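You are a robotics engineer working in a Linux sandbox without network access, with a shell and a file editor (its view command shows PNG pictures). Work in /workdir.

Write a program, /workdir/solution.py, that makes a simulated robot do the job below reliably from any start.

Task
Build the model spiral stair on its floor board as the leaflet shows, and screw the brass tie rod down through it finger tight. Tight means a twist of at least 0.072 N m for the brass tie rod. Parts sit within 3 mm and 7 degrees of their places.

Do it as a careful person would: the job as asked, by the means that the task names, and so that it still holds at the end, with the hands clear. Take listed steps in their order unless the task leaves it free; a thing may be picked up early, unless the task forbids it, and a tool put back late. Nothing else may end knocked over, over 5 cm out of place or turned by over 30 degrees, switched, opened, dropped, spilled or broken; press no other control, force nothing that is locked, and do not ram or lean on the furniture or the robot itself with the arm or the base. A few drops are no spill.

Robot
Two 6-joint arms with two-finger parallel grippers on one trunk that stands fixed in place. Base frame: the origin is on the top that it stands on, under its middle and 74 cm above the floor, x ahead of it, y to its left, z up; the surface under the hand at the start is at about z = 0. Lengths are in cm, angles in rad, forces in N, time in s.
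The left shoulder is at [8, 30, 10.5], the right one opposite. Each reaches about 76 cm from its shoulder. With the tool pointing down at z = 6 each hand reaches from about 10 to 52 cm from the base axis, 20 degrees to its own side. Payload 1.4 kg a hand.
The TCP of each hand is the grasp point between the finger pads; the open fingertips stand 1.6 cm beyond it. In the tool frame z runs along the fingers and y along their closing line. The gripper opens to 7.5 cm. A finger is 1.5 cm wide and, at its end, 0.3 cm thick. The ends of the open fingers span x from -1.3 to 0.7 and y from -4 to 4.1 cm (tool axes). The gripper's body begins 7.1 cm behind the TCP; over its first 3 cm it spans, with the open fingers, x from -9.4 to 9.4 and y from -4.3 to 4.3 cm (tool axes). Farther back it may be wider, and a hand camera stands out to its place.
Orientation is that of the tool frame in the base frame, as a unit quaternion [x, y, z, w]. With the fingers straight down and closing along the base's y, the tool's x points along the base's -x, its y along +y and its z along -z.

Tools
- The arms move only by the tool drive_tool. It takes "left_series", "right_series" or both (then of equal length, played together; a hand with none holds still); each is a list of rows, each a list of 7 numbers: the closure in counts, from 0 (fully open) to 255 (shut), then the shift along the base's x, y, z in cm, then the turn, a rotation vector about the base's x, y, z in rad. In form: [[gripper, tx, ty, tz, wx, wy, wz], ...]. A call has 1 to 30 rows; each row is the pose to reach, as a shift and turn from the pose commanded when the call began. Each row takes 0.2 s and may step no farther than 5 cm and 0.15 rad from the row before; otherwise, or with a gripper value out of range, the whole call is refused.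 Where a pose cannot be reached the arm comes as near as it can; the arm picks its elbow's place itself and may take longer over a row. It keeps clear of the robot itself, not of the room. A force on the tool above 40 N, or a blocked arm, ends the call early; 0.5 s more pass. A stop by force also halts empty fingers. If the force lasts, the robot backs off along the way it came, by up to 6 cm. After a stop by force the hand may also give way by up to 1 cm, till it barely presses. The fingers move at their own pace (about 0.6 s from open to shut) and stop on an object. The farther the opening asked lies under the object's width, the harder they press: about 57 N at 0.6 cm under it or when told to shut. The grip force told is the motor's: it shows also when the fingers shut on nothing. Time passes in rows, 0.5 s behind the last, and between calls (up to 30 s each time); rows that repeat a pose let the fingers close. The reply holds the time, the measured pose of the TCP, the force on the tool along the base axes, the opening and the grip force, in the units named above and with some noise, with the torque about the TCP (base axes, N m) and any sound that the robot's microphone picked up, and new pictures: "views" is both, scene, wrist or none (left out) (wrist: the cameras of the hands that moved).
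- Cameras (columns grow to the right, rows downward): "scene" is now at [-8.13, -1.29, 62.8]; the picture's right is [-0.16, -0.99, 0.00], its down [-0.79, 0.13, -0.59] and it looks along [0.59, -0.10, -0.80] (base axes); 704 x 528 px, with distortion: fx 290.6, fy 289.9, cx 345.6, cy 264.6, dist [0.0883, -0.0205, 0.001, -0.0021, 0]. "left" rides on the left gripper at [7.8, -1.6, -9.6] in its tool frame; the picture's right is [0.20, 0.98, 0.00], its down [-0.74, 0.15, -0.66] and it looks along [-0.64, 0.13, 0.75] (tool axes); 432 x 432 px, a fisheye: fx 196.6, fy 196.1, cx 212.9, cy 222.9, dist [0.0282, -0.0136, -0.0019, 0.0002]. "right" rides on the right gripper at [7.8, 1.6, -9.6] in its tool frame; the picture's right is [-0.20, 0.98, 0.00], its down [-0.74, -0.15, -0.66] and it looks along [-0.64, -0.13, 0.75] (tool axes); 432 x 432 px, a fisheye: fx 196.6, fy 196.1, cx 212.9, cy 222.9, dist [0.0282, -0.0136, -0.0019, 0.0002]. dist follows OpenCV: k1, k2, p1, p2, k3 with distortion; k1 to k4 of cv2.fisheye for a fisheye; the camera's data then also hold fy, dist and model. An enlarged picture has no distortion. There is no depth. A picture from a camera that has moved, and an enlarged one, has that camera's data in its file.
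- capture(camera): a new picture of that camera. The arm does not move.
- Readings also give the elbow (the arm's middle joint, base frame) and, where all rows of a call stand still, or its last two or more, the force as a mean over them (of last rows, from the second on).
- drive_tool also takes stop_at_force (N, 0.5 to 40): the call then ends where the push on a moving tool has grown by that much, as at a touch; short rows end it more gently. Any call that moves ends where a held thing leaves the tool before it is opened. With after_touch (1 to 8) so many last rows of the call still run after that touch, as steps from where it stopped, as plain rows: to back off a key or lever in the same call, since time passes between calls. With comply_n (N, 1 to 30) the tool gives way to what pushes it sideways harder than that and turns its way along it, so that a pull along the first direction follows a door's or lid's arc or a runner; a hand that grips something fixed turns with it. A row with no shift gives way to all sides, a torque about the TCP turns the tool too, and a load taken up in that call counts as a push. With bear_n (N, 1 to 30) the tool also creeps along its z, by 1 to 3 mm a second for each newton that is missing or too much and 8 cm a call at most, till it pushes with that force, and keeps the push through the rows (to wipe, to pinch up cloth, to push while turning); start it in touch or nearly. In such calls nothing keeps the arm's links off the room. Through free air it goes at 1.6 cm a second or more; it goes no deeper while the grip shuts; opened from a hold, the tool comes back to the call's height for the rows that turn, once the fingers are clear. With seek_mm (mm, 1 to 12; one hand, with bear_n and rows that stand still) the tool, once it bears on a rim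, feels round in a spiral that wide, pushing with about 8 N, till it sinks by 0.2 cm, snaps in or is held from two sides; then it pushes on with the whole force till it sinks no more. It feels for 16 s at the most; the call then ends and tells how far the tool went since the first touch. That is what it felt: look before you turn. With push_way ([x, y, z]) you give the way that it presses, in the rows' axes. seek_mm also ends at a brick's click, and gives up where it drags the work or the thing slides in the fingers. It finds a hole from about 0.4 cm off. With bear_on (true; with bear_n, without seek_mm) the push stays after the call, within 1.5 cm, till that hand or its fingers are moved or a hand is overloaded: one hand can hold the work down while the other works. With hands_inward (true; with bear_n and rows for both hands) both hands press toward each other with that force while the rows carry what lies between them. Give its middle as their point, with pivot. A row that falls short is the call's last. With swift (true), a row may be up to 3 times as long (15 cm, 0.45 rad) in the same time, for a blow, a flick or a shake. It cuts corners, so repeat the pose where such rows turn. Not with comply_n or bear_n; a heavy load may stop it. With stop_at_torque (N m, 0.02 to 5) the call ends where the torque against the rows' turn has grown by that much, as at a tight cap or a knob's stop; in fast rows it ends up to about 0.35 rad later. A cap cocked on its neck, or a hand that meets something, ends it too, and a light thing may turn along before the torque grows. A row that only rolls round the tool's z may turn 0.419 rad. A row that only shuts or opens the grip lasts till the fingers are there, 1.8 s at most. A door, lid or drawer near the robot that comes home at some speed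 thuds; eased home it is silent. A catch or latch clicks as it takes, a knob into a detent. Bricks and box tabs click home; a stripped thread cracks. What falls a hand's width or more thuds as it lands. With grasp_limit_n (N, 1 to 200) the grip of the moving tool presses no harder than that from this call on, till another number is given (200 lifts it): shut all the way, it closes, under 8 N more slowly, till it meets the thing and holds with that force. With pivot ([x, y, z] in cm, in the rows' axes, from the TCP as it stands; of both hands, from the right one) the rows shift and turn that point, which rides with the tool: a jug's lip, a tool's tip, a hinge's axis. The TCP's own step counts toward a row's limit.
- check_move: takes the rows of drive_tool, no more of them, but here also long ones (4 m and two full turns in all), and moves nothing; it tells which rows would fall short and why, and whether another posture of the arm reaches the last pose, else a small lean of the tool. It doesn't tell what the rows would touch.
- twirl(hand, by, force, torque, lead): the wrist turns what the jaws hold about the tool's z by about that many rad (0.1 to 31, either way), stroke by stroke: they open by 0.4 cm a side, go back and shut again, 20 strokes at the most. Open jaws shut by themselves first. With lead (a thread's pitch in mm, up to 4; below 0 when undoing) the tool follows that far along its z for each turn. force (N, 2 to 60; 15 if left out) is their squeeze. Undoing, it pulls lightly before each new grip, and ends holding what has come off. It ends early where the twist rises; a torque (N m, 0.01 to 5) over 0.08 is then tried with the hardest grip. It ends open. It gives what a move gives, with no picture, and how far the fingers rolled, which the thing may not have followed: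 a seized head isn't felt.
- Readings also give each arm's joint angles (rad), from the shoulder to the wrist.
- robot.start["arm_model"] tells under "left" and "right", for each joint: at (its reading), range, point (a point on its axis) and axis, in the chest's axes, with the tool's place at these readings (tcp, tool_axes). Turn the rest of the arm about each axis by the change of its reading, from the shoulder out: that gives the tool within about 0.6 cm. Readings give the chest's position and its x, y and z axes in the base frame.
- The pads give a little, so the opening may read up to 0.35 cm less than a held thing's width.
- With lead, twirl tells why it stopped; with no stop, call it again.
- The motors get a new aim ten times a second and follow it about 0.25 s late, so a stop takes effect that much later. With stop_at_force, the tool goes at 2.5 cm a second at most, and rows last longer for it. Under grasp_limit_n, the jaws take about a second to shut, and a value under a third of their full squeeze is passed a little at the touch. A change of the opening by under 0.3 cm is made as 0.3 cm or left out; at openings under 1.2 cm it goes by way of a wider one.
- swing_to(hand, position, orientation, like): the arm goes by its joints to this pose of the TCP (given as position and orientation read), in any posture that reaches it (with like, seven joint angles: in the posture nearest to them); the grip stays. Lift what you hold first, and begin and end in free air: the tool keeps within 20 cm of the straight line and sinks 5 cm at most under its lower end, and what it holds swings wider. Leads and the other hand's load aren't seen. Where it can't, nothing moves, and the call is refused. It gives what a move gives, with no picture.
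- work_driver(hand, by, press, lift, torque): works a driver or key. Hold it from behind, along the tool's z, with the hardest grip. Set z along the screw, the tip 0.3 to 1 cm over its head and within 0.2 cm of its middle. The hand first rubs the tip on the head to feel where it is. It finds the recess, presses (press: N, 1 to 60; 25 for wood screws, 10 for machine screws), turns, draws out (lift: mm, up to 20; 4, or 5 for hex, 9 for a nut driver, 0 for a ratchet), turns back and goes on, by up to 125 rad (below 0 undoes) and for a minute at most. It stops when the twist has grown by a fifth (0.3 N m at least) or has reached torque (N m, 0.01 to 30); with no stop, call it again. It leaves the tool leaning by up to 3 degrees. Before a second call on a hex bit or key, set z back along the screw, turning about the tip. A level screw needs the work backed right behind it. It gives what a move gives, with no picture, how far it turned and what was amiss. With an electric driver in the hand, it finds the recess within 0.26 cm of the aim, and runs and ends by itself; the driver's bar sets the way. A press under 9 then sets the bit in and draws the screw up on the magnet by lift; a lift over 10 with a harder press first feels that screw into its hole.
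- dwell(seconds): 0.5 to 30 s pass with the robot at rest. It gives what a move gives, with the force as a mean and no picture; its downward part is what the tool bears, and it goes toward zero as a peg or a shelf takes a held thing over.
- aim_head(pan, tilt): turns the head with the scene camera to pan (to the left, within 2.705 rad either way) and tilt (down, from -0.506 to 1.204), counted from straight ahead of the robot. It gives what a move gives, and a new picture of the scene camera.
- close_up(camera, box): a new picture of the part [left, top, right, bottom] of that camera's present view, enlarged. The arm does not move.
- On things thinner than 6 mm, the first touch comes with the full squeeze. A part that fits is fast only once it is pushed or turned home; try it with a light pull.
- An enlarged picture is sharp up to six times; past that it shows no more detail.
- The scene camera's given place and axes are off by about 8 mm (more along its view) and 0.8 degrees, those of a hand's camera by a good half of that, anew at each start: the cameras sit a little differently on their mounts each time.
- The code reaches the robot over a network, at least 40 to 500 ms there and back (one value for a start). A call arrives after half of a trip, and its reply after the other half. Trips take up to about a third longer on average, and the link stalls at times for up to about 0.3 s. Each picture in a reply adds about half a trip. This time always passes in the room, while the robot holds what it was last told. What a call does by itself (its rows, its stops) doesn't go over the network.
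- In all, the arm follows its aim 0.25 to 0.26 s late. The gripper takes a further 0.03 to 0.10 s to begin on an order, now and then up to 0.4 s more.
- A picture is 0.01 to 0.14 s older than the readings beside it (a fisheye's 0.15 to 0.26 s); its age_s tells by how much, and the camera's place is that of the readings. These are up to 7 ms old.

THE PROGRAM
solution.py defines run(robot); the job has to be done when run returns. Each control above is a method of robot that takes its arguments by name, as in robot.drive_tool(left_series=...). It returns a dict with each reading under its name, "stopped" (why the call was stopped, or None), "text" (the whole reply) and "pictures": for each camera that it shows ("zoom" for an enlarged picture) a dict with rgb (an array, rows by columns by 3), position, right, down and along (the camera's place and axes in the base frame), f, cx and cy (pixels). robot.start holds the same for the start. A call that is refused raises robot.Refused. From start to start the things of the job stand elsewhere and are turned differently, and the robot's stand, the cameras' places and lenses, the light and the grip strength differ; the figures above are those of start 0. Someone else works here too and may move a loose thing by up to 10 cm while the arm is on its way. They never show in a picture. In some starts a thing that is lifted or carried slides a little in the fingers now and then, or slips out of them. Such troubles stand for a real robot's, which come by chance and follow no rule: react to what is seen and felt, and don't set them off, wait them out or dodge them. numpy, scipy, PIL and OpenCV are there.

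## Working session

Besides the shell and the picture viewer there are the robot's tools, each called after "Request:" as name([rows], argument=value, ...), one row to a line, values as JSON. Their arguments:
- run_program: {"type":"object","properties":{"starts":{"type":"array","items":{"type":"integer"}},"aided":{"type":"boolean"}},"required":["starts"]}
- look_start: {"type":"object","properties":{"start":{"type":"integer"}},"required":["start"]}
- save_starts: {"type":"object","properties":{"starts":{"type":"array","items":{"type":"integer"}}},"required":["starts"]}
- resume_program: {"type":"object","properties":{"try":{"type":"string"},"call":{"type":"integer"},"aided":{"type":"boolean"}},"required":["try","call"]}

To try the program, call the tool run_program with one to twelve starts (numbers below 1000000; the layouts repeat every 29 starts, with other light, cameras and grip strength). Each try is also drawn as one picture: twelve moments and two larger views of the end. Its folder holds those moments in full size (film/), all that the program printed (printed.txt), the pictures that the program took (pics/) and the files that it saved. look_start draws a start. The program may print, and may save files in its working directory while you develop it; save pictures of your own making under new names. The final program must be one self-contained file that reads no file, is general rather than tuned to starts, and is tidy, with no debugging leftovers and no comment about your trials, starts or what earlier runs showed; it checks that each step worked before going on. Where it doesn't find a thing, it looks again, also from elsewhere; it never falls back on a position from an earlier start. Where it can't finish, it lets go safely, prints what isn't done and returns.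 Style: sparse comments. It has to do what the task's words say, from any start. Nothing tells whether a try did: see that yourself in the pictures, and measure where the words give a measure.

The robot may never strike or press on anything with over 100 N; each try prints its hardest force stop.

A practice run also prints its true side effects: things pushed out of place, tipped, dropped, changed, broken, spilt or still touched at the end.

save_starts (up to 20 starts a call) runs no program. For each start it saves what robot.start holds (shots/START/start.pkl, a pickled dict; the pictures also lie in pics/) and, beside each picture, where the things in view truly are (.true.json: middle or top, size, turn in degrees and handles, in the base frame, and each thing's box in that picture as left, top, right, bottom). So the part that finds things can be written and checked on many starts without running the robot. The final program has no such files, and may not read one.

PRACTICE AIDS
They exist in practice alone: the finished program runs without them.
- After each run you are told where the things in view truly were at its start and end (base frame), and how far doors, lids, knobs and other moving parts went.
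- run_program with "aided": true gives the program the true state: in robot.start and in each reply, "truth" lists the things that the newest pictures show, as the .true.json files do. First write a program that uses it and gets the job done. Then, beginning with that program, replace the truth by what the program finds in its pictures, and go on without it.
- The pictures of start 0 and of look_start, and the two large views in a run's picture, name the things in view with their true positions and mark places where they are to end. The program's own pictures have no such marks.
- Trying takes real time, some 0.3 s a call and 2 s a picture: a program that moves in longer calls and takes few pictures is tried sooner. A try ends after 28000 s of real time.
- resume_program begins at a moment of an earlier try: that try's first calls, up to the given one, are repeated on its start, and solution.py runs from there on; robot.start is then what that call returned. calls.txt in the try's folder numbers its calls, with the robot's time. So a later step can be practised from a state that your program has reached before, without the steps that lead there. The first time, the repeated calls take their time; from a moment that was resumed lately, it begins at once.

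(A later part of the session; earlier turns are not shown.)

View /workdir/runs/061_start192/film.png

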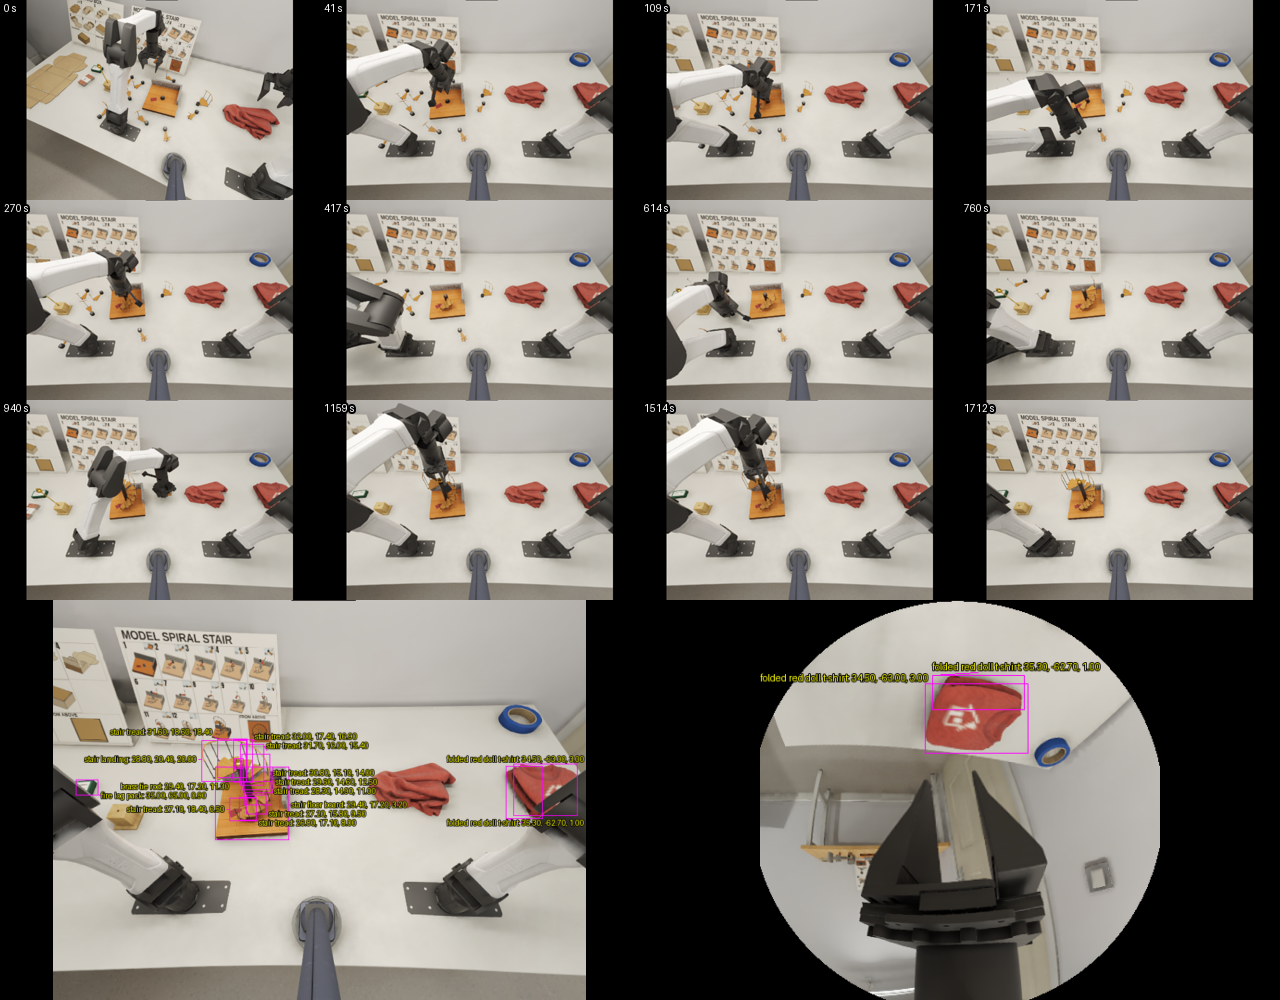

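```bash
cd /workdir; cat src/f_1world.py; cat src/z_dbg.py; cat build.sh; cat src/x_full.py 2>/dev/null || cat x_full.py; cat dev/lib.py
```

```text
# ---------------------------------------------------------------- what stands where

HUB_BOX = block([-1.3, 2.5], [-1.3, 1.3], [0, RISE + SPIGOT])


class Thing:
    def __init__(self, kind, T, quality=0.0):
        self.kind, self.T, self.quality = kind, T, quality
        self.failures = 0

    @property
    def body(self):
        return self.kind.solids, self.T

    @property
    def balls(self):
        return carried(self.T, self.kind.balls)

    @property
    def fallen(self):
        return self.T[2, 2] < 0.99 or self.kind is not ROD and self.T[2, 3] > 0.6

    def distance(self, other):
        return np.linalg.norm(self.T[:2, 3] - other.T[:2, 3])


class Hold:
    """A thing in a hand, with its pose L in the tool's frame and, if it is to be set down, the spot for that."""

    def __init__(self, arm, thing, L, spot=None):
        self.arm, self.thing, self.kind, self.L, self.spot = arm, thing, thing.kind, L, spot
        self.gap, self.failures = arm.gap, 0

    @property
    def lost(self):
        return self.arm.gap < 0.85 * self.gap - 0.2


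def detect(kinds, view, hiding, low, high, most=7, guesses=()):
    """Things of these kinds that the view shows between two corners of the table, the surest first."""
    found = []
    for glare, least in ((False, 0.6), (True, 0.8)):
        maps = evidence(view, hiding + [f.body for f in found if f.quality > 1.7], glare)
        for kind in kinds:
            for score, T in search(kind.pattern, view, maps, low, high, most=most) + [(0.55, T) for T in guesses if not glare]:
                if score > 0.4:
                    T, share, agree = fit(kind.solids, T, [view], hiding, 1.0 if kind.name == BOARD.name else 0.5,
                                          sigma=(1, 1, 0.5, 0.03, 0.03, 0.2))
                    DBG.say('   detect', glare, kind.name, score, show(T), share, agree, level=2)  #D
                    if share > least and agree > 30 and share + score > 1.25:
                        found.append(Thing(kind, T, share + score))
    found.sort(key=lambda f: -f.quality)
    return [f for i, f in enumerate(found) if all(f.distance(g) > 2.2 for g in found[:i])]


def recognise(kinds, view, hiding, place, guesses=()):
    """The part that lies anyhow near this place of an enlarged view, or None."""
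    maps, best = evidence(view, hiding), (0, None)
    spots = dark_spots(view, maps, place[:2] - 3, place[:2] + 3, 2)
    guesses = list(guesses) + [pose(T[:3, :3], spot - T[:3, :3] @ HUB_MIDDLE) for T in guesses for spot in spots]
    for kind in kinds:
        for i, T in enumerate(guesses + [T for spot in spots for T in search_fallen(kind, view, maps, spot)]):
            T = fit(kind.solids, T, [view], hiding, 0.7, sigma=[1] * 3 + [0.01 if i < len(guesses) else 0.3] * 3)[0]
            T, share, agree = fit(kind.solids, T, [view], hiding, 0.25)
            if share > 0.7 and agree > 50 and share * agree > best[0]:
                best = share * agree, Thing(kind, T, share + 0.5)
    DBG.say('recognise', place, len(spots), best[0], best[1] and (best[1].kind.name, best[1].quality, best[1].T[:3, 2], best[1].T[:3, 3]))  #D
    DBG.draw('fallen', [view], [best[1].body] if best[1] else [], hiding)  #D
    return best[1]


def kind_at(level):
    return TREAD if level < TREADS else LANDING


def fit_rod(L, views, others, reach, **options):
    """Fits the rod from several places along its own axis, where its long edges give no hold."""
    fits = []
    for slide in np.linspace(-reach, reach, 1 + 2 * int(reach / 0.25)) if reach >= 0.25 else [0]:
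        T = fit(ROD.solids, L @ pose(None, slide * UP), views, others, min(reach, 0.6), **options)[0]
        fits.append(fit(ROD.solids, T, views, others, 0.15, **options))
    return max(fits, key=lambda f: f[2])


def rod_tip(view, T):
    """Where the view shows the tip of a rod near T, from yellow brass that ends in something dark; None if nowhere."""
    cell, axis, sight = 0.03, T[:3, 2], unit(T[:3, 3] - view.eye)
    side = np.cross(axis, sight)
    X = T[:3, 3] + np.arange(-5, 5, cell)[:, None, None] * axis + np.arange(-1.6, 1.6, cell)[:, None] * unit(side)
    uv = view.project(X)
    (r, g, b), seen = np.moveaxis(view.sample(uv), 2, 0), view.inside(uv, 0)
    yellow = (g - b) / (np.abs(r - b) + 5) + (r - b) / (r + 1)
    brass, light = np.clip((yellow - 1.22) / 0.12, 0, 1) * np.clip((g - b - 15) / 15, 0, 1) * seen, np.where(seen, g, 255)

    def mean(image, low, high, width):
        window = np.zeros((2 * int(1 / cell) + 1, 2 * int(width / 2 / cell) + 1))
        window[int((1 + low) / cell):int((1 + high) / cell) + 1] = 1
        return cv2.filter2D(image.astype(float), -1, window / window.sum())

    dark = np.maximum(1 - mean(light, -0.17, -0.03, 0.08) / (mean(light, 0.08, 0.3, 0.24) + 1), 0)
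    score = mean(brass, 0.08, 0.4, 0.32) * dark * (1 - mean(brass, -0.8, -0.25, 0.2))
    DBG.score = score.max()  #D
    if score.max() < 0.3:
        return None
    return X.reshape(-1, 3)[score.argmax()] - (0.25 + 0.19 * (axis @ sight) / np.linalg.norm(side)) * axis


def pass_by(eye, place, point):
    """How far from a point the line of sight to a place goes."""
    return np.linalg.norm(np.cross(unit(place - eye), point - eye))


def swung(T, tip):
    """The rod's pose, turned about its knob so that it points at this place."""
    knob = apply(T, ROD_SHAFT * UP)
    R = onto(T[:3, 2], knob - tip) @ T[:3, :3]
    return pose(R, knob - ROD_SHAFT * R[:, 2])


def fit_knob(L, view, others):
    """The held rod, shifted to where the view shows its knob, and the share of the knob's edges that agree."""
    best = L, 0.0, 0
    for slide in (0, -0.4, 0.4, -0.8, 0.8, -1.2, 1.2):
        T = L @ pose(None, slide * UP)
        found = fit(ROD.solids[1:3], T, [view], others + [(ROD.solids[:1], T)], 0.35, sigma=[0.2] * 3 + [1e-4] * 3)
        best = max(best, found, key=lambda f: f[1] * f[2])
        if best[1] > 0.85:
            break
    return best[:2]


def track_rod(L, views, others):
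    """The held rod by its knob in the second view and its tip in the third; also the share of agreeing edges, and the tip if seen."""
    L, knob = fit_knob(L, views[1], others)
    eye, tip = views[2].eye, rod_tip(views[2], L)
    if tip is not None:
        ray, arm = unit(tip - eye), apply(L, ROD_SHAFT * UP) - eye
        L = swung(L, eye + ray * (ray @ arm + math.sqrt(max(ROD_SHAFT ** 2 - arm @ arm + (ray @ arm) ** 2, 0))))
    else:
        L = fit(ROD.solids, L, views, others, 0.4, sigma=[1] * 3 + [0.002] * 3)[0]
    L, share, _ = fit(ROD.solids, L, views, others, 0.1, sigma=[1] * 3 + [0.002] * 3)
    DBG.knob = knob  #D
    return L, share * (knob > 0.4), tip


def laid_flat(T, eye):
    """The rod's pose with both ends slid along their lines of sight to where they rest on the table."""
    ends = np.outer([0, ROD_SHAFT], UP)
    heights, rays = apply(ROD_LYING, ends)[:, 2:], apply(T, ends) - eye
    tip, knob = eye + rays * (heights - eye[2]) / rays[:, 2:]
    R = rz(math.atan2(knob[1] - tip[1], knob[0] - tip[0])) @ ROD_LYING[:3, :3]
    return pose(R, knob - R @ ends[1])


class World:
    """The board, the stack on it (in the board's frame), the loose parts and the rod."""
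    CELLS = np.array([[x, y, 0.5] for x in range(4, 54, 2) for y in range(-84, 86, 2)])

    def __init__(self, link):
        self.link = link
        self.arms = [Arm(link, side) for side in ('left', 'right')]
        self.board = self.rod = self.stand = self.leaflet = self.held = self.whole = None
        self.stack, self.parts = [], []
        self.tight = self.done = self.upset = self.rod_drawn = False
        self.back = 44.0
        self.unseen = np.ones(len(self.CELLS))
        self.scene_fix = np.eye(4)

    @property
    def area(self):
        """The corners of the table's part that is to be searched."""
        middle, half = (self.board.T[1, 3], 48) if self.board else (0, 56)
        return np.array([[0, middle - half], [54, middle + half]])

    def stacked(self, levels=None):
        """The parts on the board; with levels, as they will stand when there are so many."""
        poses = self.stack if levels is None else [seat(k) for k in range(levels)]
        return [Thing(kind_at(k), self.board.T @ T) for k, T in enumerate(poses)]

    def stair_model(self):
        return BOARD.solids + [s for k, T in enumerate(self.stack) for s in placed(kind_at(k).solids, T)]

    def stair(self, view):
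        """The board with its stack as one thing to search this view for."""
        kind = copy.copy(BOARD)
        kind.solids = self.stair_model()
        if self.stack:
            kind.pattern = seen_pattern(kind.solids, apply(inv(self.board.T), view.eye))
        return kind

    def fixed(self, levels=None):
        return [t for t in (self.board, self.rod, self.stand) if t] + (self.stacked(levels) if self.board else [])

    def things(self, skip=None):
        return [t for t in self.fixed() + self.parts if t is not skip]

    def missing(self, kind):
        return (TREADS if kind is TREAD else 1) - sum(t.kind is kind for t in self.things() + [self.held] if t)

    def load(self, arm):
        if self.held and self.held.arm is arm:
            return carried(self.held.L, self.held.kind.balls)
        return None

    def room(self, arm, things):
        """What this arm has to keep clear of, with the other one parked."""
        balls = [strung([0, 0, 3], [0, 0, 55], 3.3), np.c_[ring(3, 1.5, 10), np.full(10, 2)]]
        bases = np.array([a.chain.base for a in self.arms])
        for base in bases:
            balls.append(strung(base + UP, base + 10.8 * UP, 5.2))
            balls += [strung(base + [x, -8.3, z], base + [x, 8.3, z], r) for x, z, r in ((-2, 0, 1.9), (2, 0, 1.9), (0, 2.7, 2.9))]
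        other = self.arms[arm is self.arms[0]]
        T, joints = other.chain.links(other.parked)
        line = np.vstack([joints, joints[3], apply(T, [[-4.4, 0, -7], [0, 0, -1]])])
        balls += [strung(a, b, 6.0) for a, b in zip(line, line[1:])] + [strung(*apply(T, [[0, 0, -12], [8, 0, -10]]), 3)]
        self.back = max([self.back] + [max(t.balls[:, 0].max() + 0.8, t.T[0, 3] + 5) for t in self.things()])
        obstacles = np.vstack([t.balls for t in things + [self.leaflet] if t] + [np.zeros((0, 4))])
        return Room(obstacles, np.vstack(balls), 18.6 if self.missing(ROD) else 6.5, self.back, bases)

    def arm_bodies(self):
        bodies = []
        for arm in self.arms:
            T, joints = arm.links(arm.joints)
            line = np.vstack([arm.chain.base, joints])
            links = list(zip(line, line[1:])) + [(joints[3], apply(T, np.array([-4.4, 0, -9])))]
            bodies += [([Solid(tube(a, b, 4.2), HAND) for a, b in links], np.eye(4)), (arm.body()[0], T)]
        if self.held:
            bodies.append((self.held.kind.solids, self.held.arm.tool @ self.held.L))
        return bodies

    def scene(self, points=None):
        """A picture of the scene camera; with points, an enlarged one that takes them in."""
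        box = None
        if points is not None:
            uv, size = self.whole.project(points), np.array([self.whole.w, self.whole.h])
            half = size * np.clip((np.ptp(uv, axis=0) / size).max(), 1 / 6, 1) / 2
            middle = np.clip((uv.min(0) + uv.max(0)) / 2, half, size - half)
            box = np.r_[middle - half, middle + half]
        return self.link.picture('scene', box).moved(self.scene_fix)

    def pick_out(self, kind, hiding):
        """One large thing anywhere on the table, from the scene camera."""
        for score, guess in search(kind.pattern, self.whole, evidence(self.whole, hiding), *self.area, cell=0.4, most=3):
            close = self.scene(apply(guess, block([-11, 11], [-11, 11], [0, 14])))
            for found in detect([kind], close, hiding, guess[:2, 3] - 3, guess[:2, 3] + 3, 1):
                DBG.say(kind.name, show(found.T), found.quality)  #D
                DBG.draw('find', [close], [(kind.solids, found.T)])  #D
                return found.T
        return None

    def find_board(self):
        self.whole, hiding = self.scene(), self.arm_bodies()
        T = self.pick_out(self.stair(self.whole), hiding)
        if T is None and self.stack:
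            T = self.pick_out(BOARD, hiding)
        if T is not None and self.stack:
            # The stack may be twisted on the board, so only the board's own edges count in the end.
            view, stack = self.scene(apply(T, block([-11, 11], [-11, 11], [0, 7]))), self.stair_model()[len(BOARD.solids):]
            alone, share, _ = fit(BOARD.solids, T, [view], hiding + [(stack, T)], 1.0, sigma=(1, 1, 0.5, 0.03, 0.03, 0.2))
            DBG.say('board alone', show(alone), share)  #D
            T = alone if share > 0.6 else T
        if T is not None:
            self.board = Thing(BOARD, upright(T))
            level = self.board.T @ inv(T)
            self.scene_fix, self.whole = level @ self.scene_fix, self.whole.moved(level)
        return T is not None

    def board_in_place(self):
        view = self.scene(apply(self.board.T, block([-10, 10], [-10, 10], [0, 8])))
        T, share, agree = fit(self.stair_model(), self.board.T, [view], self.arm_bodies(), 0.5)
        DBG.say('board in place', between(self.board.T, T) * U, share, agree)  #D
        return share > 0.5 and agree > 60 and np.linalg.norm(between(self.board.T, T) * [1, 1, 0, 0, 0, 15]) < 0.8

    def find_stack(self):
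        """Looks which part is the topmost: the one that was to come next, the last one or the one before."""
        hiding, known, threaded = self.arm_bodies(), self.stack, self.threaded
        for level in range(min(len(known), TREADS), max(len(known) - 3, -1), -1):
            self.stack = known[:level]
            solids, place = kind_at(level).solids, self.board.T @ (known + [seat(level)])[level]
            view = self.scene(apply(place, block([-7, 7], [-7, 7], [-2, 6])))
            others = hiding + [(self.stair_model(), self.board.T)]
            T, share, agree = max((fit(solids, place @ pose(rz(twist)), [view], others, 0.4, sigma=(1, 1, 1e-3, 0.003, 0.003, 0.1))
                                   for twist in (0, -0.06, 0.06, -0.13, 0.13)), key=lambda f: f[1])
            miss = between(self.board.T @ seat(level), T)
            DBG.say('stack level', level, miss * U, share, agree)  #D
            DBG.draw('level', [view], [(solids, T)], others)  #D
            if share > 0.5 and agree > 60 and np.linalg.norm(miss[:3]) < 0.45 and np.abs(miss[3:]).max() < 0.12 + 0.015 * level:
                self.stack = [seat(k) @ pose(rz(miss[5] * (k + 1) / (level + 1))) for k in range(level + 1)]
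                return True
            if level < len(known) and (share > 0.4 or threaded):
                self.stack = known
                return False
        self.stack = known if len(known) > 1 else []
        return not self.stack

    def watch(self, guess, reach=0.5, box=HUB_BOX):
        """The scene camera's picture of the column's top and the landing's pose in it; None if it isn't seen."""
< truncated lines 298-384 >
...area[:, 0], 3), np.linspace(*self.area[:, 1], 4)
        return [(self.scene(block([x0 - 3, x1 + 3], [y0 - 3, y1 + 3], [0, 7])), (x0 - 1, y0 - 1), (x1 + 1, y1 + 1))
                for (x0, x1), (y0, y1) in itertools.product(zip(xs, xs[1:]), zip(ys, ys[1:]))]

    def find_parts(self):
        hiding, tiles = self.arm_bodies() + [t.body for t in self.fixed()], self.tiles()
        kinds = [TREAD, LANDING] if len(self.stack) < TREADS else [LANDING]
        found = [f for view, low, high in tiles for f in detect(kinds, view, hiding, low, high)]
        for f in sorted(found, key=lambda f: -f.quality):
            if all(f.distance(p) > 2.2 for p in self.parts) and self.missing(f.kind) > 0:
                self.parts.append(Thing(f.kind, upright(f.T), f.quality))
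        for tile in tiles:
            self.find_fallen(*tile, self.arm_bodies(), self.scene)

    def find_fallen(self, view, low, high, hiding, enlarge):
        """Once something has gone wrong, looks closely at all that may be a part lying anyhow, while any is missing."""
        if not self.upset or max(self.missing(TREAD), self.missing(LANDING)) <= 0:
            return
        for spot in dark_spots(view, evidence(view, hiding + [t.body for t in self.things()]), low, high, 6):
            kinds = [kind for kind in (TREAD, LANDING) if self.missing(kind) > 0]
            if kinds:
                close = enlarge(spot + block([-6, 6], [-6, 6], [-1, 4]))
                part = recognise(kinds, close, hiding + [t.body for t in self.things()], spot)
                if part:
                    part.T = self.grounded(part, close.eye)
                    part.T = part.T if part.fallen else upright(part.T)
                    if all(part.distance(p) > 1.5 for p in self.parts):
                        self.parts.append(part)

    def grounded(self, part, eye):
        """A part's pose, slid along the line of sight to where it rests on the table or the board."""
        points = apply(part.T, part.kind.skin)
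        slides = np.outer(np.arange(-8, 8, 0.05), unit(points.mean(0) - eye))
        points = apply(inv(self.board.T), points + slides[:, None])
        sunk = (points[..., 2] < 0.08 + FLOOR_Z * (np.abs(points[..., :2]).max(-1) < 8.2)).any(1)
        return pose(None, slides[np.argmax(np.r_[sunk[:-1], True])]) @ part.T

    def sight_fallen(self, arm, part):
        """Corrects a fallen part's pose by a hand camera, and the arm by the ground; tells whether the part is seen."""
        view = arm.closer(part.balls[:, :3], 1.5)
        hiding = [(arm.body()[0], arm.tool)] + [t.body for t in self.things(part)]
        found = recognise([part.kind], view, hiding, apply(part.T, HUB_MIDDLE), [part.T])
        if found:
            rest = self.grounded(found, view.eye)
            DBG.say('sight fallen', between(part.T, found.T) * U, 'ground', between(found.T, rest)[:3])  #D
            part.T = rest if np.linalg.norm(between(found.T, rest)) < 1.5 else found.T
            part.T = part.T if part.fallen else upright(part.T)
            arm.anchor(inv(arm.tool) @ found.T, part.T)
        return found is not None

    def find_things(self):
        """Finds the rod and the loose parts anew, and weighs where those that aren't found may be."""
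        before = np.array([t.T[:3, 3] for t in self.things()])
        self.find_rod()
        self.parts = []
        if len(self.stack) <= TREADS:
            self.find_parts()
        self.unseen = np.exp(-np.square(np.linalg.norm(self.CELLS - self.board.T[:3, 3], axis=1) / 32))
        self.unseen *= np.abs(apply(inv(self.board.T), self.CELLS)).max(1) > 9.5
        self.unseen *= 1 + 4 * (cdist(self.CELLS[:, :2], before[:, :2]).min(1) < 3)
        self.unseen *= 1 - 0.97 * self.shown(self.whole, self.arm_bodies() + [t.body for t in self.fixed()], self.CELLS)

    @staticmethod
    def shown(view, hiding, cells):
        """How well, from 0 to 1, the view would show a part at each of these places."""
        points = (cells[:, None] + np.vstack([np.zeros(3), ring(2.5, 0, 5)])).reshape(-1, 3)
        rays = points - view.eye
        free = view.inside(view.project(points), 6) & (rays @ view.T[:3, 2] > 0)
        free[free] = cast(hiding, view.eye, unit(rays[free]))[0] > np.linalg.norm(rays[free], axis=1) - 0.3
        sharp = np.clip((40 - np.linalg.norm(cells - view.eye, axis=1)) / 12, 0, 1) if view.fisheye else 1
        return free.reshape(len(cells), -1).mean(1) ** 3 * sharp

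    def glance(self, arm, centre, span=14, target=None):
        """Looks at the table with a hand camera; corrects the arm by the parts known, and the parts by the picture."""
        local = arm.look()
        for tool in arm.doubtful_tool():
            hiding = [(arm.body()[0], tool)] + [t.body for t in self.fixed()]
            found = detect([TREAD, LANDING], local.moved(tool), hiding, centre - span, centre + span)
            if found or target is None or target.fallen:
                break
        pairs = [(p, f, p.T[:2, 3] - f.T[:2, 3]) for f in found for p in self.parts
                 if f.kind is p.kind and not p.fallen and np.abs(between(f.T, p.T)[3:]).max() < 0.17 and f.distance(p) < 3.2]
        if pairs:
            p, f, _ = max(pairs, key=lambda a: sum(np.linalg.norm(a[2] - b[2]) < 1.2 for b in pairs)
                          + 0.5 * (a[0] is target) - 0.01 * np.linalg.norm(a[1].T[:3, 3] - tool[:3, 3]))
            DBG.say('glance innovation', between(f.T, p.T) * U, len(found), len(pairs))  #D
            arm.anchor(inv(tool) @ f.T, p.T)
        view, seen = local.moved(arm.tool), []
        for f in found:
            T = arm.tool @ inv(tool) @ f.T
            T[:3, 3] = view.eye + (T[:3, 3] - view.eye) * view.eye[2] / (view.eye[2] - T[2, 3])
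            f.T = upright(T)
            same = [p for p in self.parts if p not in seen and p.distance(f) < 2.5]
            if not same and self.missing(f.kind) <= 0:
                same = [p for p in self.parts if p not in seen and p.kind is f.kind and p.distance(f) < 14
                        and all(p.distance(g) > 2.5 for g in found)]
            if same:
                part = min(same, key=f.distance)
                sure = f.quality > 1.5 and (part.distance(f) > 3 or np.linalg.norm(f.T[:3, 3] - view.eye) < 24)
                if (sure or part is target and not part.fallen) and (part.kind is f.kind or f.quality > part.quality):
                    if part.distance(f) > 0.8:  #D
                        DBG.say('part moved', show(part.T), show(f.T))  #D
                    part.kind, part.T = f.kind, f.T
                    seen.append(part)
            elif self.missing(f.kind) > 0 and f.quality > 1.4:
                DBG.say('new part', f.kind.name, show(f.T), f.quality)  #D
                self.parts.append(f)
                seen.append(f)
        DBG.draw('glance', [view], [p.body for p in seen], [(arm.body()[0], arm.tool)])  #D
        if target is None:
            self.find_fallen(view, centre - span, centre + span, [(arm.body()[0], arm.tool)], arm.closer)
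        near = np.abs(self.CELLS[:, :2] - centre).max(1) < span
        self.unseen[near] *= 1 - 0.9 * self.shown(view, hiding, self.CELLS[near])
        return seen
import pickle, time, os
np.set_printoptions(precision=2, suppress=True, linewidth=220)
class Dbg:
    def __init__(self):
        self.log = []; self.n = 0; self.k = 0; self.t = 0; self.level = 2; self.data = []; self.truth = None; self.quiet = False; self.out = None; self.setbacks = []; self.patience = 99
    def call(self, name, args, reply):
        self.n += 1; self.t = reply.get('t', self.t)
        if reply.get('truth'): self.truth = reply['truth']
        self.log.append((name, args, {k: v for k, v in reply.items() if k not in ('pictures', 'truth')}))
        if reply.get('stopped'): self.say('STOPPED', reply['stopped'])
        txt = reply.get('text', '')
        for line in txt.split('\n'):
            if any(w in line.lower() for w in ('sound', 'heard', 'thud', 'click', 'crack', 'short', 'slip', 'slid')) and name != 'check_move': self.say('TEXT', line[:200])
    def say(self, *a, level=1):
        if level <= self.level:
            if self.out is None: self.out = open('log.txt', 'w', buffering=1)
            print(f'[{self.n} {self.t:.0f}s]', *[round(float(x), 3) if isinstance(x, (float, np.floating)) else x for x in a], file=self.out)
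    def draw(self, tag, views, bodies, hidden=()):
        if self.quiet: return
        ims = []
        for view in views:
            k = 1.5 if view.w < 500 else 1
            im = cv2.resize(np.clip(np.ascontiguousarray(view.rgb[:, :, ::-1]) * 1.15, 0, 255).astype(np.uint8), None, fx=k, fy=k, interpolation=cv2.INTER_CUBIC)
            for i, (S, T) in enumerate(bodies):
                c = contour(S, T, view, [b for j, b in enumerate(bodies) if j != i] + list(hidden), 5.0)
                if not c: continue
                uv = view.project(apply(T, c['local']))
                off, st = find_edges(view, uv, c['normal'], c['step'], 3)
                for u, o, s in zip(uv, off, st):
                    cv2.circle(im, tuple(np.round(((u + 0.5) * k - 0.5) * 16).astype(int)), 16, (0, 255, 0) if abs(o) < 1.3 and s > 7 else (255, 0, 255), -1, cv2.LINE_AA, 4)
            ims.append(im)
        H = max(i.shape[0] for i in ims)
        cv2.imwrite(f'd{self.n:04d}_{tag}.jpg', np.hstack([np.pad(i, ((0, H - i.shape[0]), (0, 0), (0, 0))) for i in ims]), [cv2.IMWRITE_JPEG_QUALITY, 88])
    def keep(self, tag, views, **info):
        vs = []
        for v in views:
            v = copy.copy(v); v.rgb = cv2.imencode('.png', np.clip(v.rgb, 0, 255).round().astype(np.uint8))[1]; vs.append(v.__dict__)
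        self.data.append((tag, self.n, vs, info))
    def anchor(self, arm, q, true):
        import sys
        self.data.append(('anchor', self.n, [], dict(side=arm.side, q=q, true=true, by=sys._getframe(2).f_code.co_name, miss=between(arm.links(q)[0], true))))
    def true(self, name):
        return [v for t in self.truth or [] if t['name'] == name for v in (*np.round(t.get('centre'), 2).tolist(), t.get('yaw'))]
    def where(self):
        import traceback, sys
        return ' < '.join(f'{f.name}:{f.lineno}' for f in traceback.extract_tb(sys.exc_info()[2])[::-1])
    def check(self, b):
        if not b.world.held: save_state(b, f'{self.n:04d}')
    def setback(self, b, trouble):
        self.setbacks.append(trouble[:50]); save_state(b, f'{self.n:04d}')
        if len(self.setbacks) >= self.patience: raise KeyboardInterrupt
    def save(self):
        pickle.dump((self.log, self.data), open('data.pkl', 'wb'))
DBG = Dbg()
def show(T): return np.r_[T[:3, 3], np.degrees([heading(T), math.atan2(T[0, 2], T[2, 2]), math.atan2(T[1, 2], T[2, 2])])]
U = np.array([10, 10, 10, 57.3, 57.3, 57.3])
class Resumed:
    def __init__(self, robot, start):
        self.r = robot
        first = pickle.load(open(f'/workdir/shots/{start}/start.pkl', 'rb'))
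        self.start = {**first, **robot.start, 'pictures': first['pictures']}
    def __getattr__(self, name): return getattr(self.r, name)
def save_state(b, tag):
    w = b.world
    th = lambda t: t and (t.kind.name, t.T)
    arms = [{k: ({**v.__dict__, 'rgb': None} if k == 'camera' and v else v) for k, v in a.__dict__.items() if k not in ('link', 'chain')} for a in b.arms]
    pickle.dump(dict(arms=arms, things={k: th(getattr(w, k)) for k in ('board', 'rod', 'stand', 'leaflet')}, parts=[th(p) for p in w.parts], held=w.held and (w.held.arm.side, th(w.held.thing), w.held.L), whole=w.whole and {**w.whole.__dict__, 'rgb': None}, rest={k: getattr(w, k) for k in ('stack', 'back', 'unseen', 'scene_fix')}), open(f'state_{tag}.pkl', 'wb'))
    DBG.say('STATE', tag, level=2)
def load_state(b, path):
    d = pickle.load(open(path, 'rb')); w = b.world
    kinds = {k.name: k for k in (TREAD, LANDING, BOARD, ROD, STAND, LEAFLET)}
    for a, s in zip(b.arms, d['arms']):
        a.__dict__.update(s); v = View.__new__(View); v.__dict__.update(s['camera']); a.camera = v
    for k, t in d['things'].items(): setattr(w, k, t and Thing(kinds[t[0]], t[1]))
    w.parts = [Thing(kinds[t[0]], t[1]) for t in d['parts']]
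    w.__dict__.update(d['rest'])
    if d.get('held'):
        side, t, L = d['held']; w.held = Hold(b.arms[side == 'right'], Thing(kinds[t[0]], t[1]), L)
    if d.get('whole'):
        w.whole = View.__new__(View); w.whole.__dict__.update(d['whole'])
def guarded(robot, action, b=None):
    t0 = time.time()
    b = b or Builder(robot)
    try:
        action(b)
    except BaseException as e:
        import traceback
        DBG.say(traceback.format_exc()); print('ERR', repr(e))
    finally:
        DBG.save()
        print('real', round(time.time() - t0), 'cpu', round(time.process_time()), 'stack', len(b.world.stack), 'tight', b.world.tight, 'twist', len(b.world.stack) > TREADS and round(math.degrees(b.world.twist), 1), b.straightened, DBG.setbacks)
#!/bin/bash
# usage: build.sh [experiment file]
cd /workdir/src
cat a_geom.py b_vis.py c_models.py c_search.py d_arm.py $(ls e_*.py f_*.py 2>/dev/null) z_dbg.py $1 > ../solution.py
python3 -m py_compile ../solution.py
def run(robot):
    DBG.patience = 9
    def action(b):
        print(b.work()); b.withdraw()
    guarded(robot, action)
import glob,os
for f in ['a_geom.py','b_vis.py','c_models.py','c_search.py','d_arm.py']+sorted(os.path.basename(x) for x in glob.glob('/workdir/src/[ef]_*.py'))+['z_dbg.py']: exec(compile(open('/workdir/src/'+f).read(),f,'exec'))
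def unpack(d):
    v=View.__new__(View); v.__dict__.update(d); v.rgb=cv2.imdecode(d['rgb'],1).astype(np.float32); return v
def load(run):
    log,data=pickle.load(open(glob.glob(f'/workdir/runs/{run}*/data.pkl')[0],'rb'))
    return log,[(t,n,[unpack(v) for v in vs],i) for t,n,vs,i in data]
def show(T): return np.r_[T[:3, 3], np.degrees([heading(T), math.atan2(T[0, 2], T[2, 2]), math.atan2(T[1, 2], T[2, 2])])]
U=np.array([10,10,10,57.3,57.3,57.3])
os.makedirs('/tmp/w',exist_ok=True); os.chdir('/tmp/w')
import json
from PIL import Image
def rawpic(path):
    p=json.load(open(path+'.json')); p=p.get('camera',p) if isinstance(p.get('camera'),dict) else p
    p['rgb']=np.array(Image.open(path+'.png').convert('RGB')); return p
def pic(run,name,cam='scene'):
    d=glob.glob(f'/workdir/runs/{run}')[0]+'/pics/'
    return View(rawpic(d+name),table_colour(rawpic(d+'000_'+cam)['rgb']))
def truth(s): return json.load(open(f'/workdir/shots/{s}/pics/000_scene.true.json'))['things']
import sys; DBG.out=sys.stdout
class Still:
    class Refused(Exception): pass
    def __init__(self, start, log, n):
        self.start = dict(pickle.load(open(f'/workdir/shots/{start}/start.pkl','rb')))
        for _,_,r in log[:n]: self.start.update({k:v for k,v in r.items() if k!='text'})
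def builder_at(run, start, state, n):
    log,_=pickle.load(open(f'/workdir/runs/{run}/data.pkl','rb'))
    b=Builder(Still(start,log,n)); load_state(b,f'/workdir/runs/{run}/state_{state}.pkl'); return b
```

```bash
cd /workdir; for s in 184 185 186 187 188 189 190 191 192 193 194 195; do echo -n "$s: "; grep swing_to runs/061_start$s/calls.txt | awk '{printf "%s(%ss) ",$1,$2}'; echo; done; echo; awk '{print $4}' runs/061_start192/calls.txt | sort | uniq -c; ls runs/061_start192/pics | wc -l; ls runs/061_start192/pics | tail -3
```

```text
184: 3(2.5s) 11(12.8s) 704(1153.8s) 712(1164.2s) 
185: 3(4.0s) 10(12.5s) 821(1216.0s) 830(1226.4s) 
186: 3(2.3s) 11(11.9s) 630(969.7s) 639(980.5s) 
187: 3(4.2s) 10(12.7s) 681(1070.4s) 688(1078.8s) 
188: 3(2.0s) 10(10.3s) 676(971.6s) 684(980.4s) 
189: 3(2.4s) 11(12.8s) 511(1171.7s) 515(1175.3s) 518(1178.4s) 520(1180.3s) 522(1182.2s) 524(1184.0s) 711(2117.2s) 1029(3650.0s) 1141(4175.1s) 1237(4647.9s) 1422(5596.1s) 
190: 3(4.0s) 10(14.1s) 124(158.7s) 853(1210.5s) 861(1218.9s) 
191: 3(2.6s) 11(13.7s) 1146(1794.6s) 1153(1803.7s) 
192: 3(4.3s) 10(16.8s) 186(323.5s) 261(455.0s) 898(1627.4s) 921(1684.0s) 929(1696.6s) 
193: 3(4.1s) 10(12.8s) 673(1024.1s) 680(1032.5s) 
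194: 3(4.3s) 10(13.8s) 223(328.7s) 333(480.0s) 772(1254.1s) 779(1264.1s) 857(1376.4s) 865(1385.6s) 
195: 3(3.8s) 10(11.6s) 278(341.5s) 770(1087.1s) 777(1095.5s) 

      1 aim_head
    154 capture
     69 check_move
    184 close_up
    521 drive_tool
      2 dwell
      7 swing_to
684
990_zoom.png
999_scene.json
999_scene.png
```

```bash
cd /workdir; sed -n 295,388p src/f_1world.py; cat src/f_5screw.py
```

```text
    def watch(self, guess, reach=0.5, box=HUB_BOX):
        """The scene camera's picture of the column's top and the landing's pose in it; None if it isn't seen."""
        view, hiding = self.scene(apply(guess, box)), self.arm_bodies()
        below = inv(self.stack[-1])
        model = LANDING.solids + [s for T in self.stack[-3:-1] for s in placed(TREAD.solids, below @ T)]
        T = fit(model, guess, [view], hiding, reach, sigma=(1, 1, 0.01, 0.05, 0.05, 0.05))[0]
        T, share, agree = fit(model, T, [view], hiding, 0.15, sigma=(1, 1, 0.01, 0.05, 0.05, 0.05))
        DBG.say('   watch', show(T), share, agree)  #D
        DBG.draw('watch', [view], [(model, T)], hiding)  #D
        return (view, T) if share > 0.6 and agree > 150 else None

    def rod_in_column(self, lowest, highest):
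        """The height of the rod's tip, if it stands in the column between these."""
        seen = self.watch(self.board.T @ self.stack[-1], 0.8, block([-2, 2], [-2, 2], [-2, highest + 3]))
        if seen is None:
            return None
        view, B = seen[0], seen[1] @ inv(self.stack[-1])
        hiding = self.arm_bodies() + [(self.stair_model(), B)]
        T, share, agree = fit_rod(B @ pose(None, (lowest + highest) / 2 * UP), [view], hiding, (highest - lowest) / 2,
                                  sigma=(0.05, 0.05, 1, 1e-3, 1e-3, 1e-3))
        DBG.say('rod in column', show(inv(B) @ T), share, agree)  #D
        DBG.draw('column', [view], [(ROD.solids, T)], hiding)  #D
        return (inv(B) @ T)[2, 3] if share > 0.5 and agree > 20 else None

    def find_rod(self):
        known, self.rod = self.threaded and self.rod.T[2, 3], None
        hiding = self.arm_bodies() + [(self.stair_model(), self.board.T)]
        if len(self.stack) > TREADS:
            height = self.rod_in_column(ROD_REST - 0.5, ROD_REST + 1) or known
            if height:
                self.rod = Thing(ROD, pose(None, self.board.T[:3, 3] + height * UP))
                return
        rack = self.pick_out(RACK, hiding)
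        if self.rod_drawn:
            stand = self.stand.T if rack is None else upright(rack)
            if self.rod_stands(stand, hiding):
                rack = stand
            else:
                T = self.lying_rod(hiding + [(STAND.solids, stand)])
                if T is not None:
                    self.rod = Thing(ROD, T)
                    return
        if rack is not None:
            self.put_rack(rack)

    def rod_stands(self, stand, hiding):
        """Whether the scene camera shows the rod in a stand at this pose."""
        view = self.scene(apply(stand, block([-3, 3], [-3, 3], [STAND_Z - 1, ROD_SHAFT + 4])))
        T, share, agree = fit_rod(raised(stand, ROD_FOOT), [view], hiding + [(STAND.solids, stand)], 0.75)
        DBG.say('   rod stands', between(stand, T) * U, share, agree)  #D
        DBG.draw('stands', [view], [(ROD.solids, T)], hiding)  #D
        return share > 0.6 and agree > 60

    def lying_rod(self, hiding):
        """The rod's pose if the scene camera shows it lying on the table."""
        for view, low, high in self.tiles():
            score, T = search(ROD.pattern, view, evidence(view, hiding), low, high, ROD_LYING, turns=180, most=1)[0]
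            DBG.say('   lying rod', score, T[:3, 3], T[:3, 2])  #D
            if score > 0.55:
                close = self.scene(apply(T, block([-3, 3], [-3, 3], [-2, ROD_SHAFT + 4])))
                T, share, agree = fit_rod(T, [close], hiding, 0.75)
                DBG.say('   lying rod fit', T[:3, 3], T[:3, 2], share, agree)  #D
                DBG.draw('lying', [close], [(ROD.solids, T)], hiding)  #D
                if share > 0.6 and agree > 60:
                    return laid_flat(T, close.eye)
        return None

    def put_rack(self, T):
        self.rod, self.stand = Thing(ROD, pose(None, [T[0, 3], T[1, 3], ROD_FOOT])), Thing(STAND, upright(T))

    @property
    def threaded(self):
        return self.rod is not None and self.rod.distance(self.board) < 2 and len(self.stack) > TREADS

    @property
    def twist(self):
        """How far the landing is turned from its place by the play of the hubs."""
        return heading(inv(seat(TREADS)) @ self.stack[TREADS])

    def find_leaflet(self):
        maps = evidence(self.whole, self.arm_bodies() + [self.board.body])
        score, T = search(LEAFLET.pattern, self.whole, maps, self.board.T[:2, 3] + [9, -36], (66, self.board.T[1, 3] + 36), cell=0.5, turns=180, most=1)[0]
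        DBG.say('leaflet', score, show(T))  #D
        if score > 0.5 and abs(heading(T)) < 0.6:
            self.leaflet, self.back = Thing(LEAFLET, T), max(self.back, T[0, 3] - 0.5)

    def tiles(self):
        """Enlarged pictures of the scene camera that cover the table, each with the corners of its share."""
        xs, ys = np.linspace(*self.area[:, 0], 3), np.linspace(*self.area[:, 1], 4)
        return [(self.scene(block([x0 - 3, x1 + 3], [y0 - 3, y1 + 3], [0, 7])), (x0 - 1, y0 - 1), (x1 + 1, y1 + 1))
                for (x0, x1), (y0, y1) in itertools.product(zip(xs, xs[1:]), zip(ys, ys[1:]))]

    def find_parts(self):
# ---------------------------------------------------------------- screwing the rod down

PITCH = 0.07
TIGHT = 0.18  # well over the twist asked, since the joints' friction shows in the reading
GENTLE, FIRM = 20, 60


def turning_grasp(yaw, tilt):
    """As knob_grasp, but with the fingertips above the knob's underside, clear of the column."""
    R = tool_axes(yaw, tilt)
    return pose(R, polar(-0.2, yaw, ROD_SHAFT + 0.37) - R @ [0.4, 0, 1.6])


class Crank:
    """One hand's way round the knob, clockwise from the first yaw to the last."""

    def __init__(self, world, arm, tilt, yaws):
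        self.world, self.arm, self.tilt = world, arm, tilt
        self.first, self.middle, self.last = np.linspace(*yaws, 3)

    @property
    def yaw(self):
        return heading(self.arm.tool @ inv(turning_grasp(0, self.tilt)))

    def grasp(self, yaw, height=0.0):
        return raised(self.world.rod.T, height) @ turning_grasp(yaw, self.tilt)

    def swing(self, goal, height=0.0, hop=0.0, stride=0.12, **options):
        """Goes round to a yaw at a height over the grasp, and by hop higher on the way."""
        shares = np.linspace(0, 1, 2 + int(abs(goal - self.yaw) / stride))[1:]
        yaws, heights = self.yaw + shares * (goal - self.yaw), height + np.interp(shares, [0.7, 1], [hop, 0])
        qs = self.arm.solve(np.array([self.grasp(*place) for place in zip(yaws, heights)]))
        if not self.arm.chain.spare(qs).min() > -0.02:
            raise Halted('the knob is out of reach')
        self.arm.follow(qs, **options)

    def shut(self, yaw, force, height=0.0, width=1.45):
        """Grips; tells whether the fingers hold something of this width."""
        self.arm.settle(self.grasp(yaw, height), near=(0.15, 0.15, 0.11), angle=0.035, rounds=3)
        self.arm.grip(0, force)
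        return abs(self.arm.gap - width) < 0.2

    def stroke(self, press):
        """Turns the gripped knob; gives 1 if its twist stopped the hand, a half if it slipped from the fingers, else 0."""
        try:
            self.swing(self.last, -press, stride=0.09, stop_at_torque=TIGHT)
        except Halted as stop:
            if 'torque' in str(stop):
                return 1
            if 'left the tool' in str(stop):
                return 0.5
            raise
        return 0


class Screwer(Threader):
    straightened = 0

    def plan_turn(self, depth):
        """The widest run of yaws through which a hand can turn the knob, and reach so far below it."""
        plans = []
        stages = [pose(None, self.world.board.T[:3, 3] + (TOP - ROD_SHAFT + h) * UP) for h in (-depth, 0.4, 1.3)]
        for arm, tilt in itertools.product(self.arms, (0.3, 0.4, 0.45, 0.5, 0.6, 0.7)):
            room = self.round_column(arm, 1.5 + 2.5 * depth)
            cost = effort(arm, room, stages, np.array([turning_grasp(yaw, tilt) for yaw in YAWS]))
            for i, j in itertools.combinations(range(len(YAWS)), 2):
                if j - i > 2:
                    plans.append((cost[i:j + 1].max() + 6 * tilt - min(j - i, 10), arm, tilt, YAWS[[j, i]]))
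        cost, *plan = min(plans, key=lambda p: p[0])
        DBG.say('turn plan', cost, plan[0].side, plan[1], np.degrees(plan[2]))  #D
        if np.isinf(cost):
            raise Halted('the knob is out of reach')
        return Crank(self.world, *plan)

    def sight_knob(self, arm, reach=0.5):
        """Corrects the arm by the knob; gives the gap between the knob and the column."""
        world = self.world
        stair, rod = world.stair_model(), inv(world.board.T) @ world.rod.T
        views = [arm.look()]
        B = self.fit_stair(arm, views, [arm.body(), (ROD.solids, inv(arm.tool) @ world.rod.T)], reach)[0]
        views.append(arm.look(apply(B @ rod, KNOB_BOX), 1.3))
        B, share, _ = fit(stair, B, views, [arm.body(), (ROD.solids, B @ rod)], 0.25)
        B = self.mouth(B, views, [arm.body(), (ROD.solids, B @ rod)], 0.3) @ pose(None, -TOP * UP)
        local, others = [v.moved(inv(B)) for v in views], [(arm.body()[0], inv(B)), (stair, np.eye(4))]
        rod, own, _ = fit_rod(rod, local, others, reach * 0.6, sigma=(0.02, 0.02, 1, 1e-4, 1e-4, 1e-4))
        knob = apply(rod, ROD_SHAFT * UP)
        DBG.say('sight knob', knob - TOP * UP, 'in hand', apply(B @ rod, [0, 0, ROD_SHAFT + 0.55]), share, own, 'innov', between(arm.tool @ raised(B, 0) @ pose(None, TOP * UP), raised(world.board.T, TOP)) * U)  #D
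        DBG.draw('knob', views, [(ROD.solids, B @ rod), (stair, B)], [arm.body()])  #D
        DBG.keep('knob', views, L=B @ rod, B=B, gap=arm.gap)  #D
        if share < 0.45 or own < 0.4:
            raise Halted('the knob is not to be seen')
        arm.anchor(B @ pose(None, knob * [1, 1, 0]), world.board.T)
        return knob[2] - TOP

    def sight_twist(self, arm):
        """How far the board has turned, and the landing from its place on that, by a hand camera."""
        world, view, turns = self.world, arm.look().moved(arm.tool), []
        things = [world.board] + world.stacked(TREADS + 1)
        for thing in things[0], things[-1]:
            hiding = [(arm.body()[0], arm.tool), world.rod.body] + [t.body for t in things if t is not thing]
            T, share, _ = max((fit(thing.kind.solids, thing.T @ pose(rz(turn)), [view], hiding, 0.3, sigma=(0.1, 0.1, 0.1, 0.005, 0.005, 0.1))
                               for turn in np.linspace(-0.2, 0.2, 9)), key=lambda f: f[2])
            DBG.say('sight twist', thing.kind.name, np.degrees(heading(inv(thing.T) @ T)), share)  #D
            if share < 0.5:
                raise Halted(f'the {thing.kind.name} is not to be seen')
            turns.append(heading(inv(thing.T) @ T))
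        return turns[0], turns[1] - turns[0]

    def believe(self, gap):
        self.world.rod.T = pose(None, self.world.board.T[:3, 3] + (TOP - ROD_SHAFT + max(gap, 0)) * UP)
        return gap

    def reach_knob(self, depth=0.0):
        """Takes a hand over the knob and once along its way round it; gives that way, and the gap under the knob."""
        crank = self.plan_turn(depth)
        arm, height = crank.arm, 0.7
        self.acquaint(arm)
        self.move(arm, crank.grasp(crank.middle, height) @ pose(None, -4 * UP))
        self.believe(self.sight_knob(arm, 1.5))
        arm.line(crank.grasp(crank.middle, height), 1.2)
        self.sight_knob(arm)
        for yaw in np.linspace(crank.last, crank.first, 4):
            crank.swing(yaw, height)
            gap = self.sight_knob(arm)
        return crank, self.believe(gap)

    def screw(self):
        """Turns the knob in strokes till it lies on the column and twice running stops the hand by its twist."""
        crank, start = self.reach_knob()
        arm, gap, stops, turned, look = crank.arm, start, 0, 0.0, True
        save_state(self, 'crank')  #D
        while turned < 16 * 2 * np.pi:
            crank.swing(crank.first, hop=0.4)
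            if look or gap < 0.2 or self.rng.random() < 0.3:
                gap = self.believe(0.5 * gap + 0.5 * self.sight_knob(arm))
            press = min(0.1 + 0.01 * turned, 0.3) if gap > start - 0.12 and gap > 0.3 else 0
            stopped = crank.stroke(press) if crank.shut(crank.first, GENTLE if gap > 0.2 else FIRM) else 0
            angle = crank.first - crank.yaw
            DBG.say('STROKE', round(np.degrees(angle)), 'gap', gap, 'grip', arm.gap, arm.read('gripper_force'), 'stopped', stopped, 'M', arm.read('wrist_torque'), DBG.true('brass tie rod'), DBG.true('stair landing')[-1:], DBG.true('stair floor board'))  #D
            arm.grip(OPEN, GENTLE)
            stops = stops + stopped if stopped else 0
            if stops >= (2 if angle < 0.35 else 3) and gap < 0.17:
                self.world.tight = True
                self.draw_back(arm)
                return
            if stops > 4:
                raise Halted('the tie rod binds before it is down')
            gap = self.believe(gap - PITCH * angle / (2 * np.pi))
            turned, look = turned + max(angle, 1.0), angle < crank.first - crank.last - 0.2
        raise Halted('the tie rod does not come tight')

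    def straighten(self):
        """Turns the landing back to its place by its hub; where that has failed before, eases the rod first."""
        world, depth = self.world, 1.0
        self.straightened += 1
        if self.straightened > 6:
            raise Halted('the stair stays twisted')
        crank, gap = self.reach_knob(depth)
        arm, height, clamped, world.tight = crank.arm, -depth - max(gap, 0), gap < 0.15, False
        if clamped and self.straightened > 1:
            crank.swing(crank.last, hop=0.4)
            self.sight_knob(arm)
            if crank.shut(crank.last, FIRM):
                crank.swing(crank.first, stride=0.09)
            DBG.say('SLACKENED', np.degrees(crank.yaw - crank.last), arm.gap, DBG.true('brass tie rod'))  #D
            arm.grip(OPEN, GENTLE)
        crank.swing(crank.middle, hop=0.4)
        self.sight_knob(arm)
        arm.line(crank.grasp(crank.middle, height), 0.7)
        if crank.shut(crank.middle, FIRM if clamped else GENTLE, height, 1.9):
            for _ in range(6):
                dragged, twist = self.sight_twist(arm)
                DBG.say('STRAIGHTEN from', np.degrees(crank.yaw), 'by', -np.degrees(twist), arm.gap, DBG.true('stair landing')[-1:], DBG.true('stair floor board'))  #D
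                if abs(twist) < 0.025:
                    world.stack = [seat(level) for level in range(TREADS + 1)]
                if abs(twist) < 0.025 or abs(dragged) > 0.07:
                    break
                crank.swing(crank.yaw - np.clip(twist * (2 if clamped else 1), -0.1, 0.1), height, stride=0.03)
        DBG.say('STRAIGHTENED', np.degrees(crank.yaw), arm.gap)  #D
        arm.grip(OPEN, GENTLE)
        self.draw_back(arm)
```

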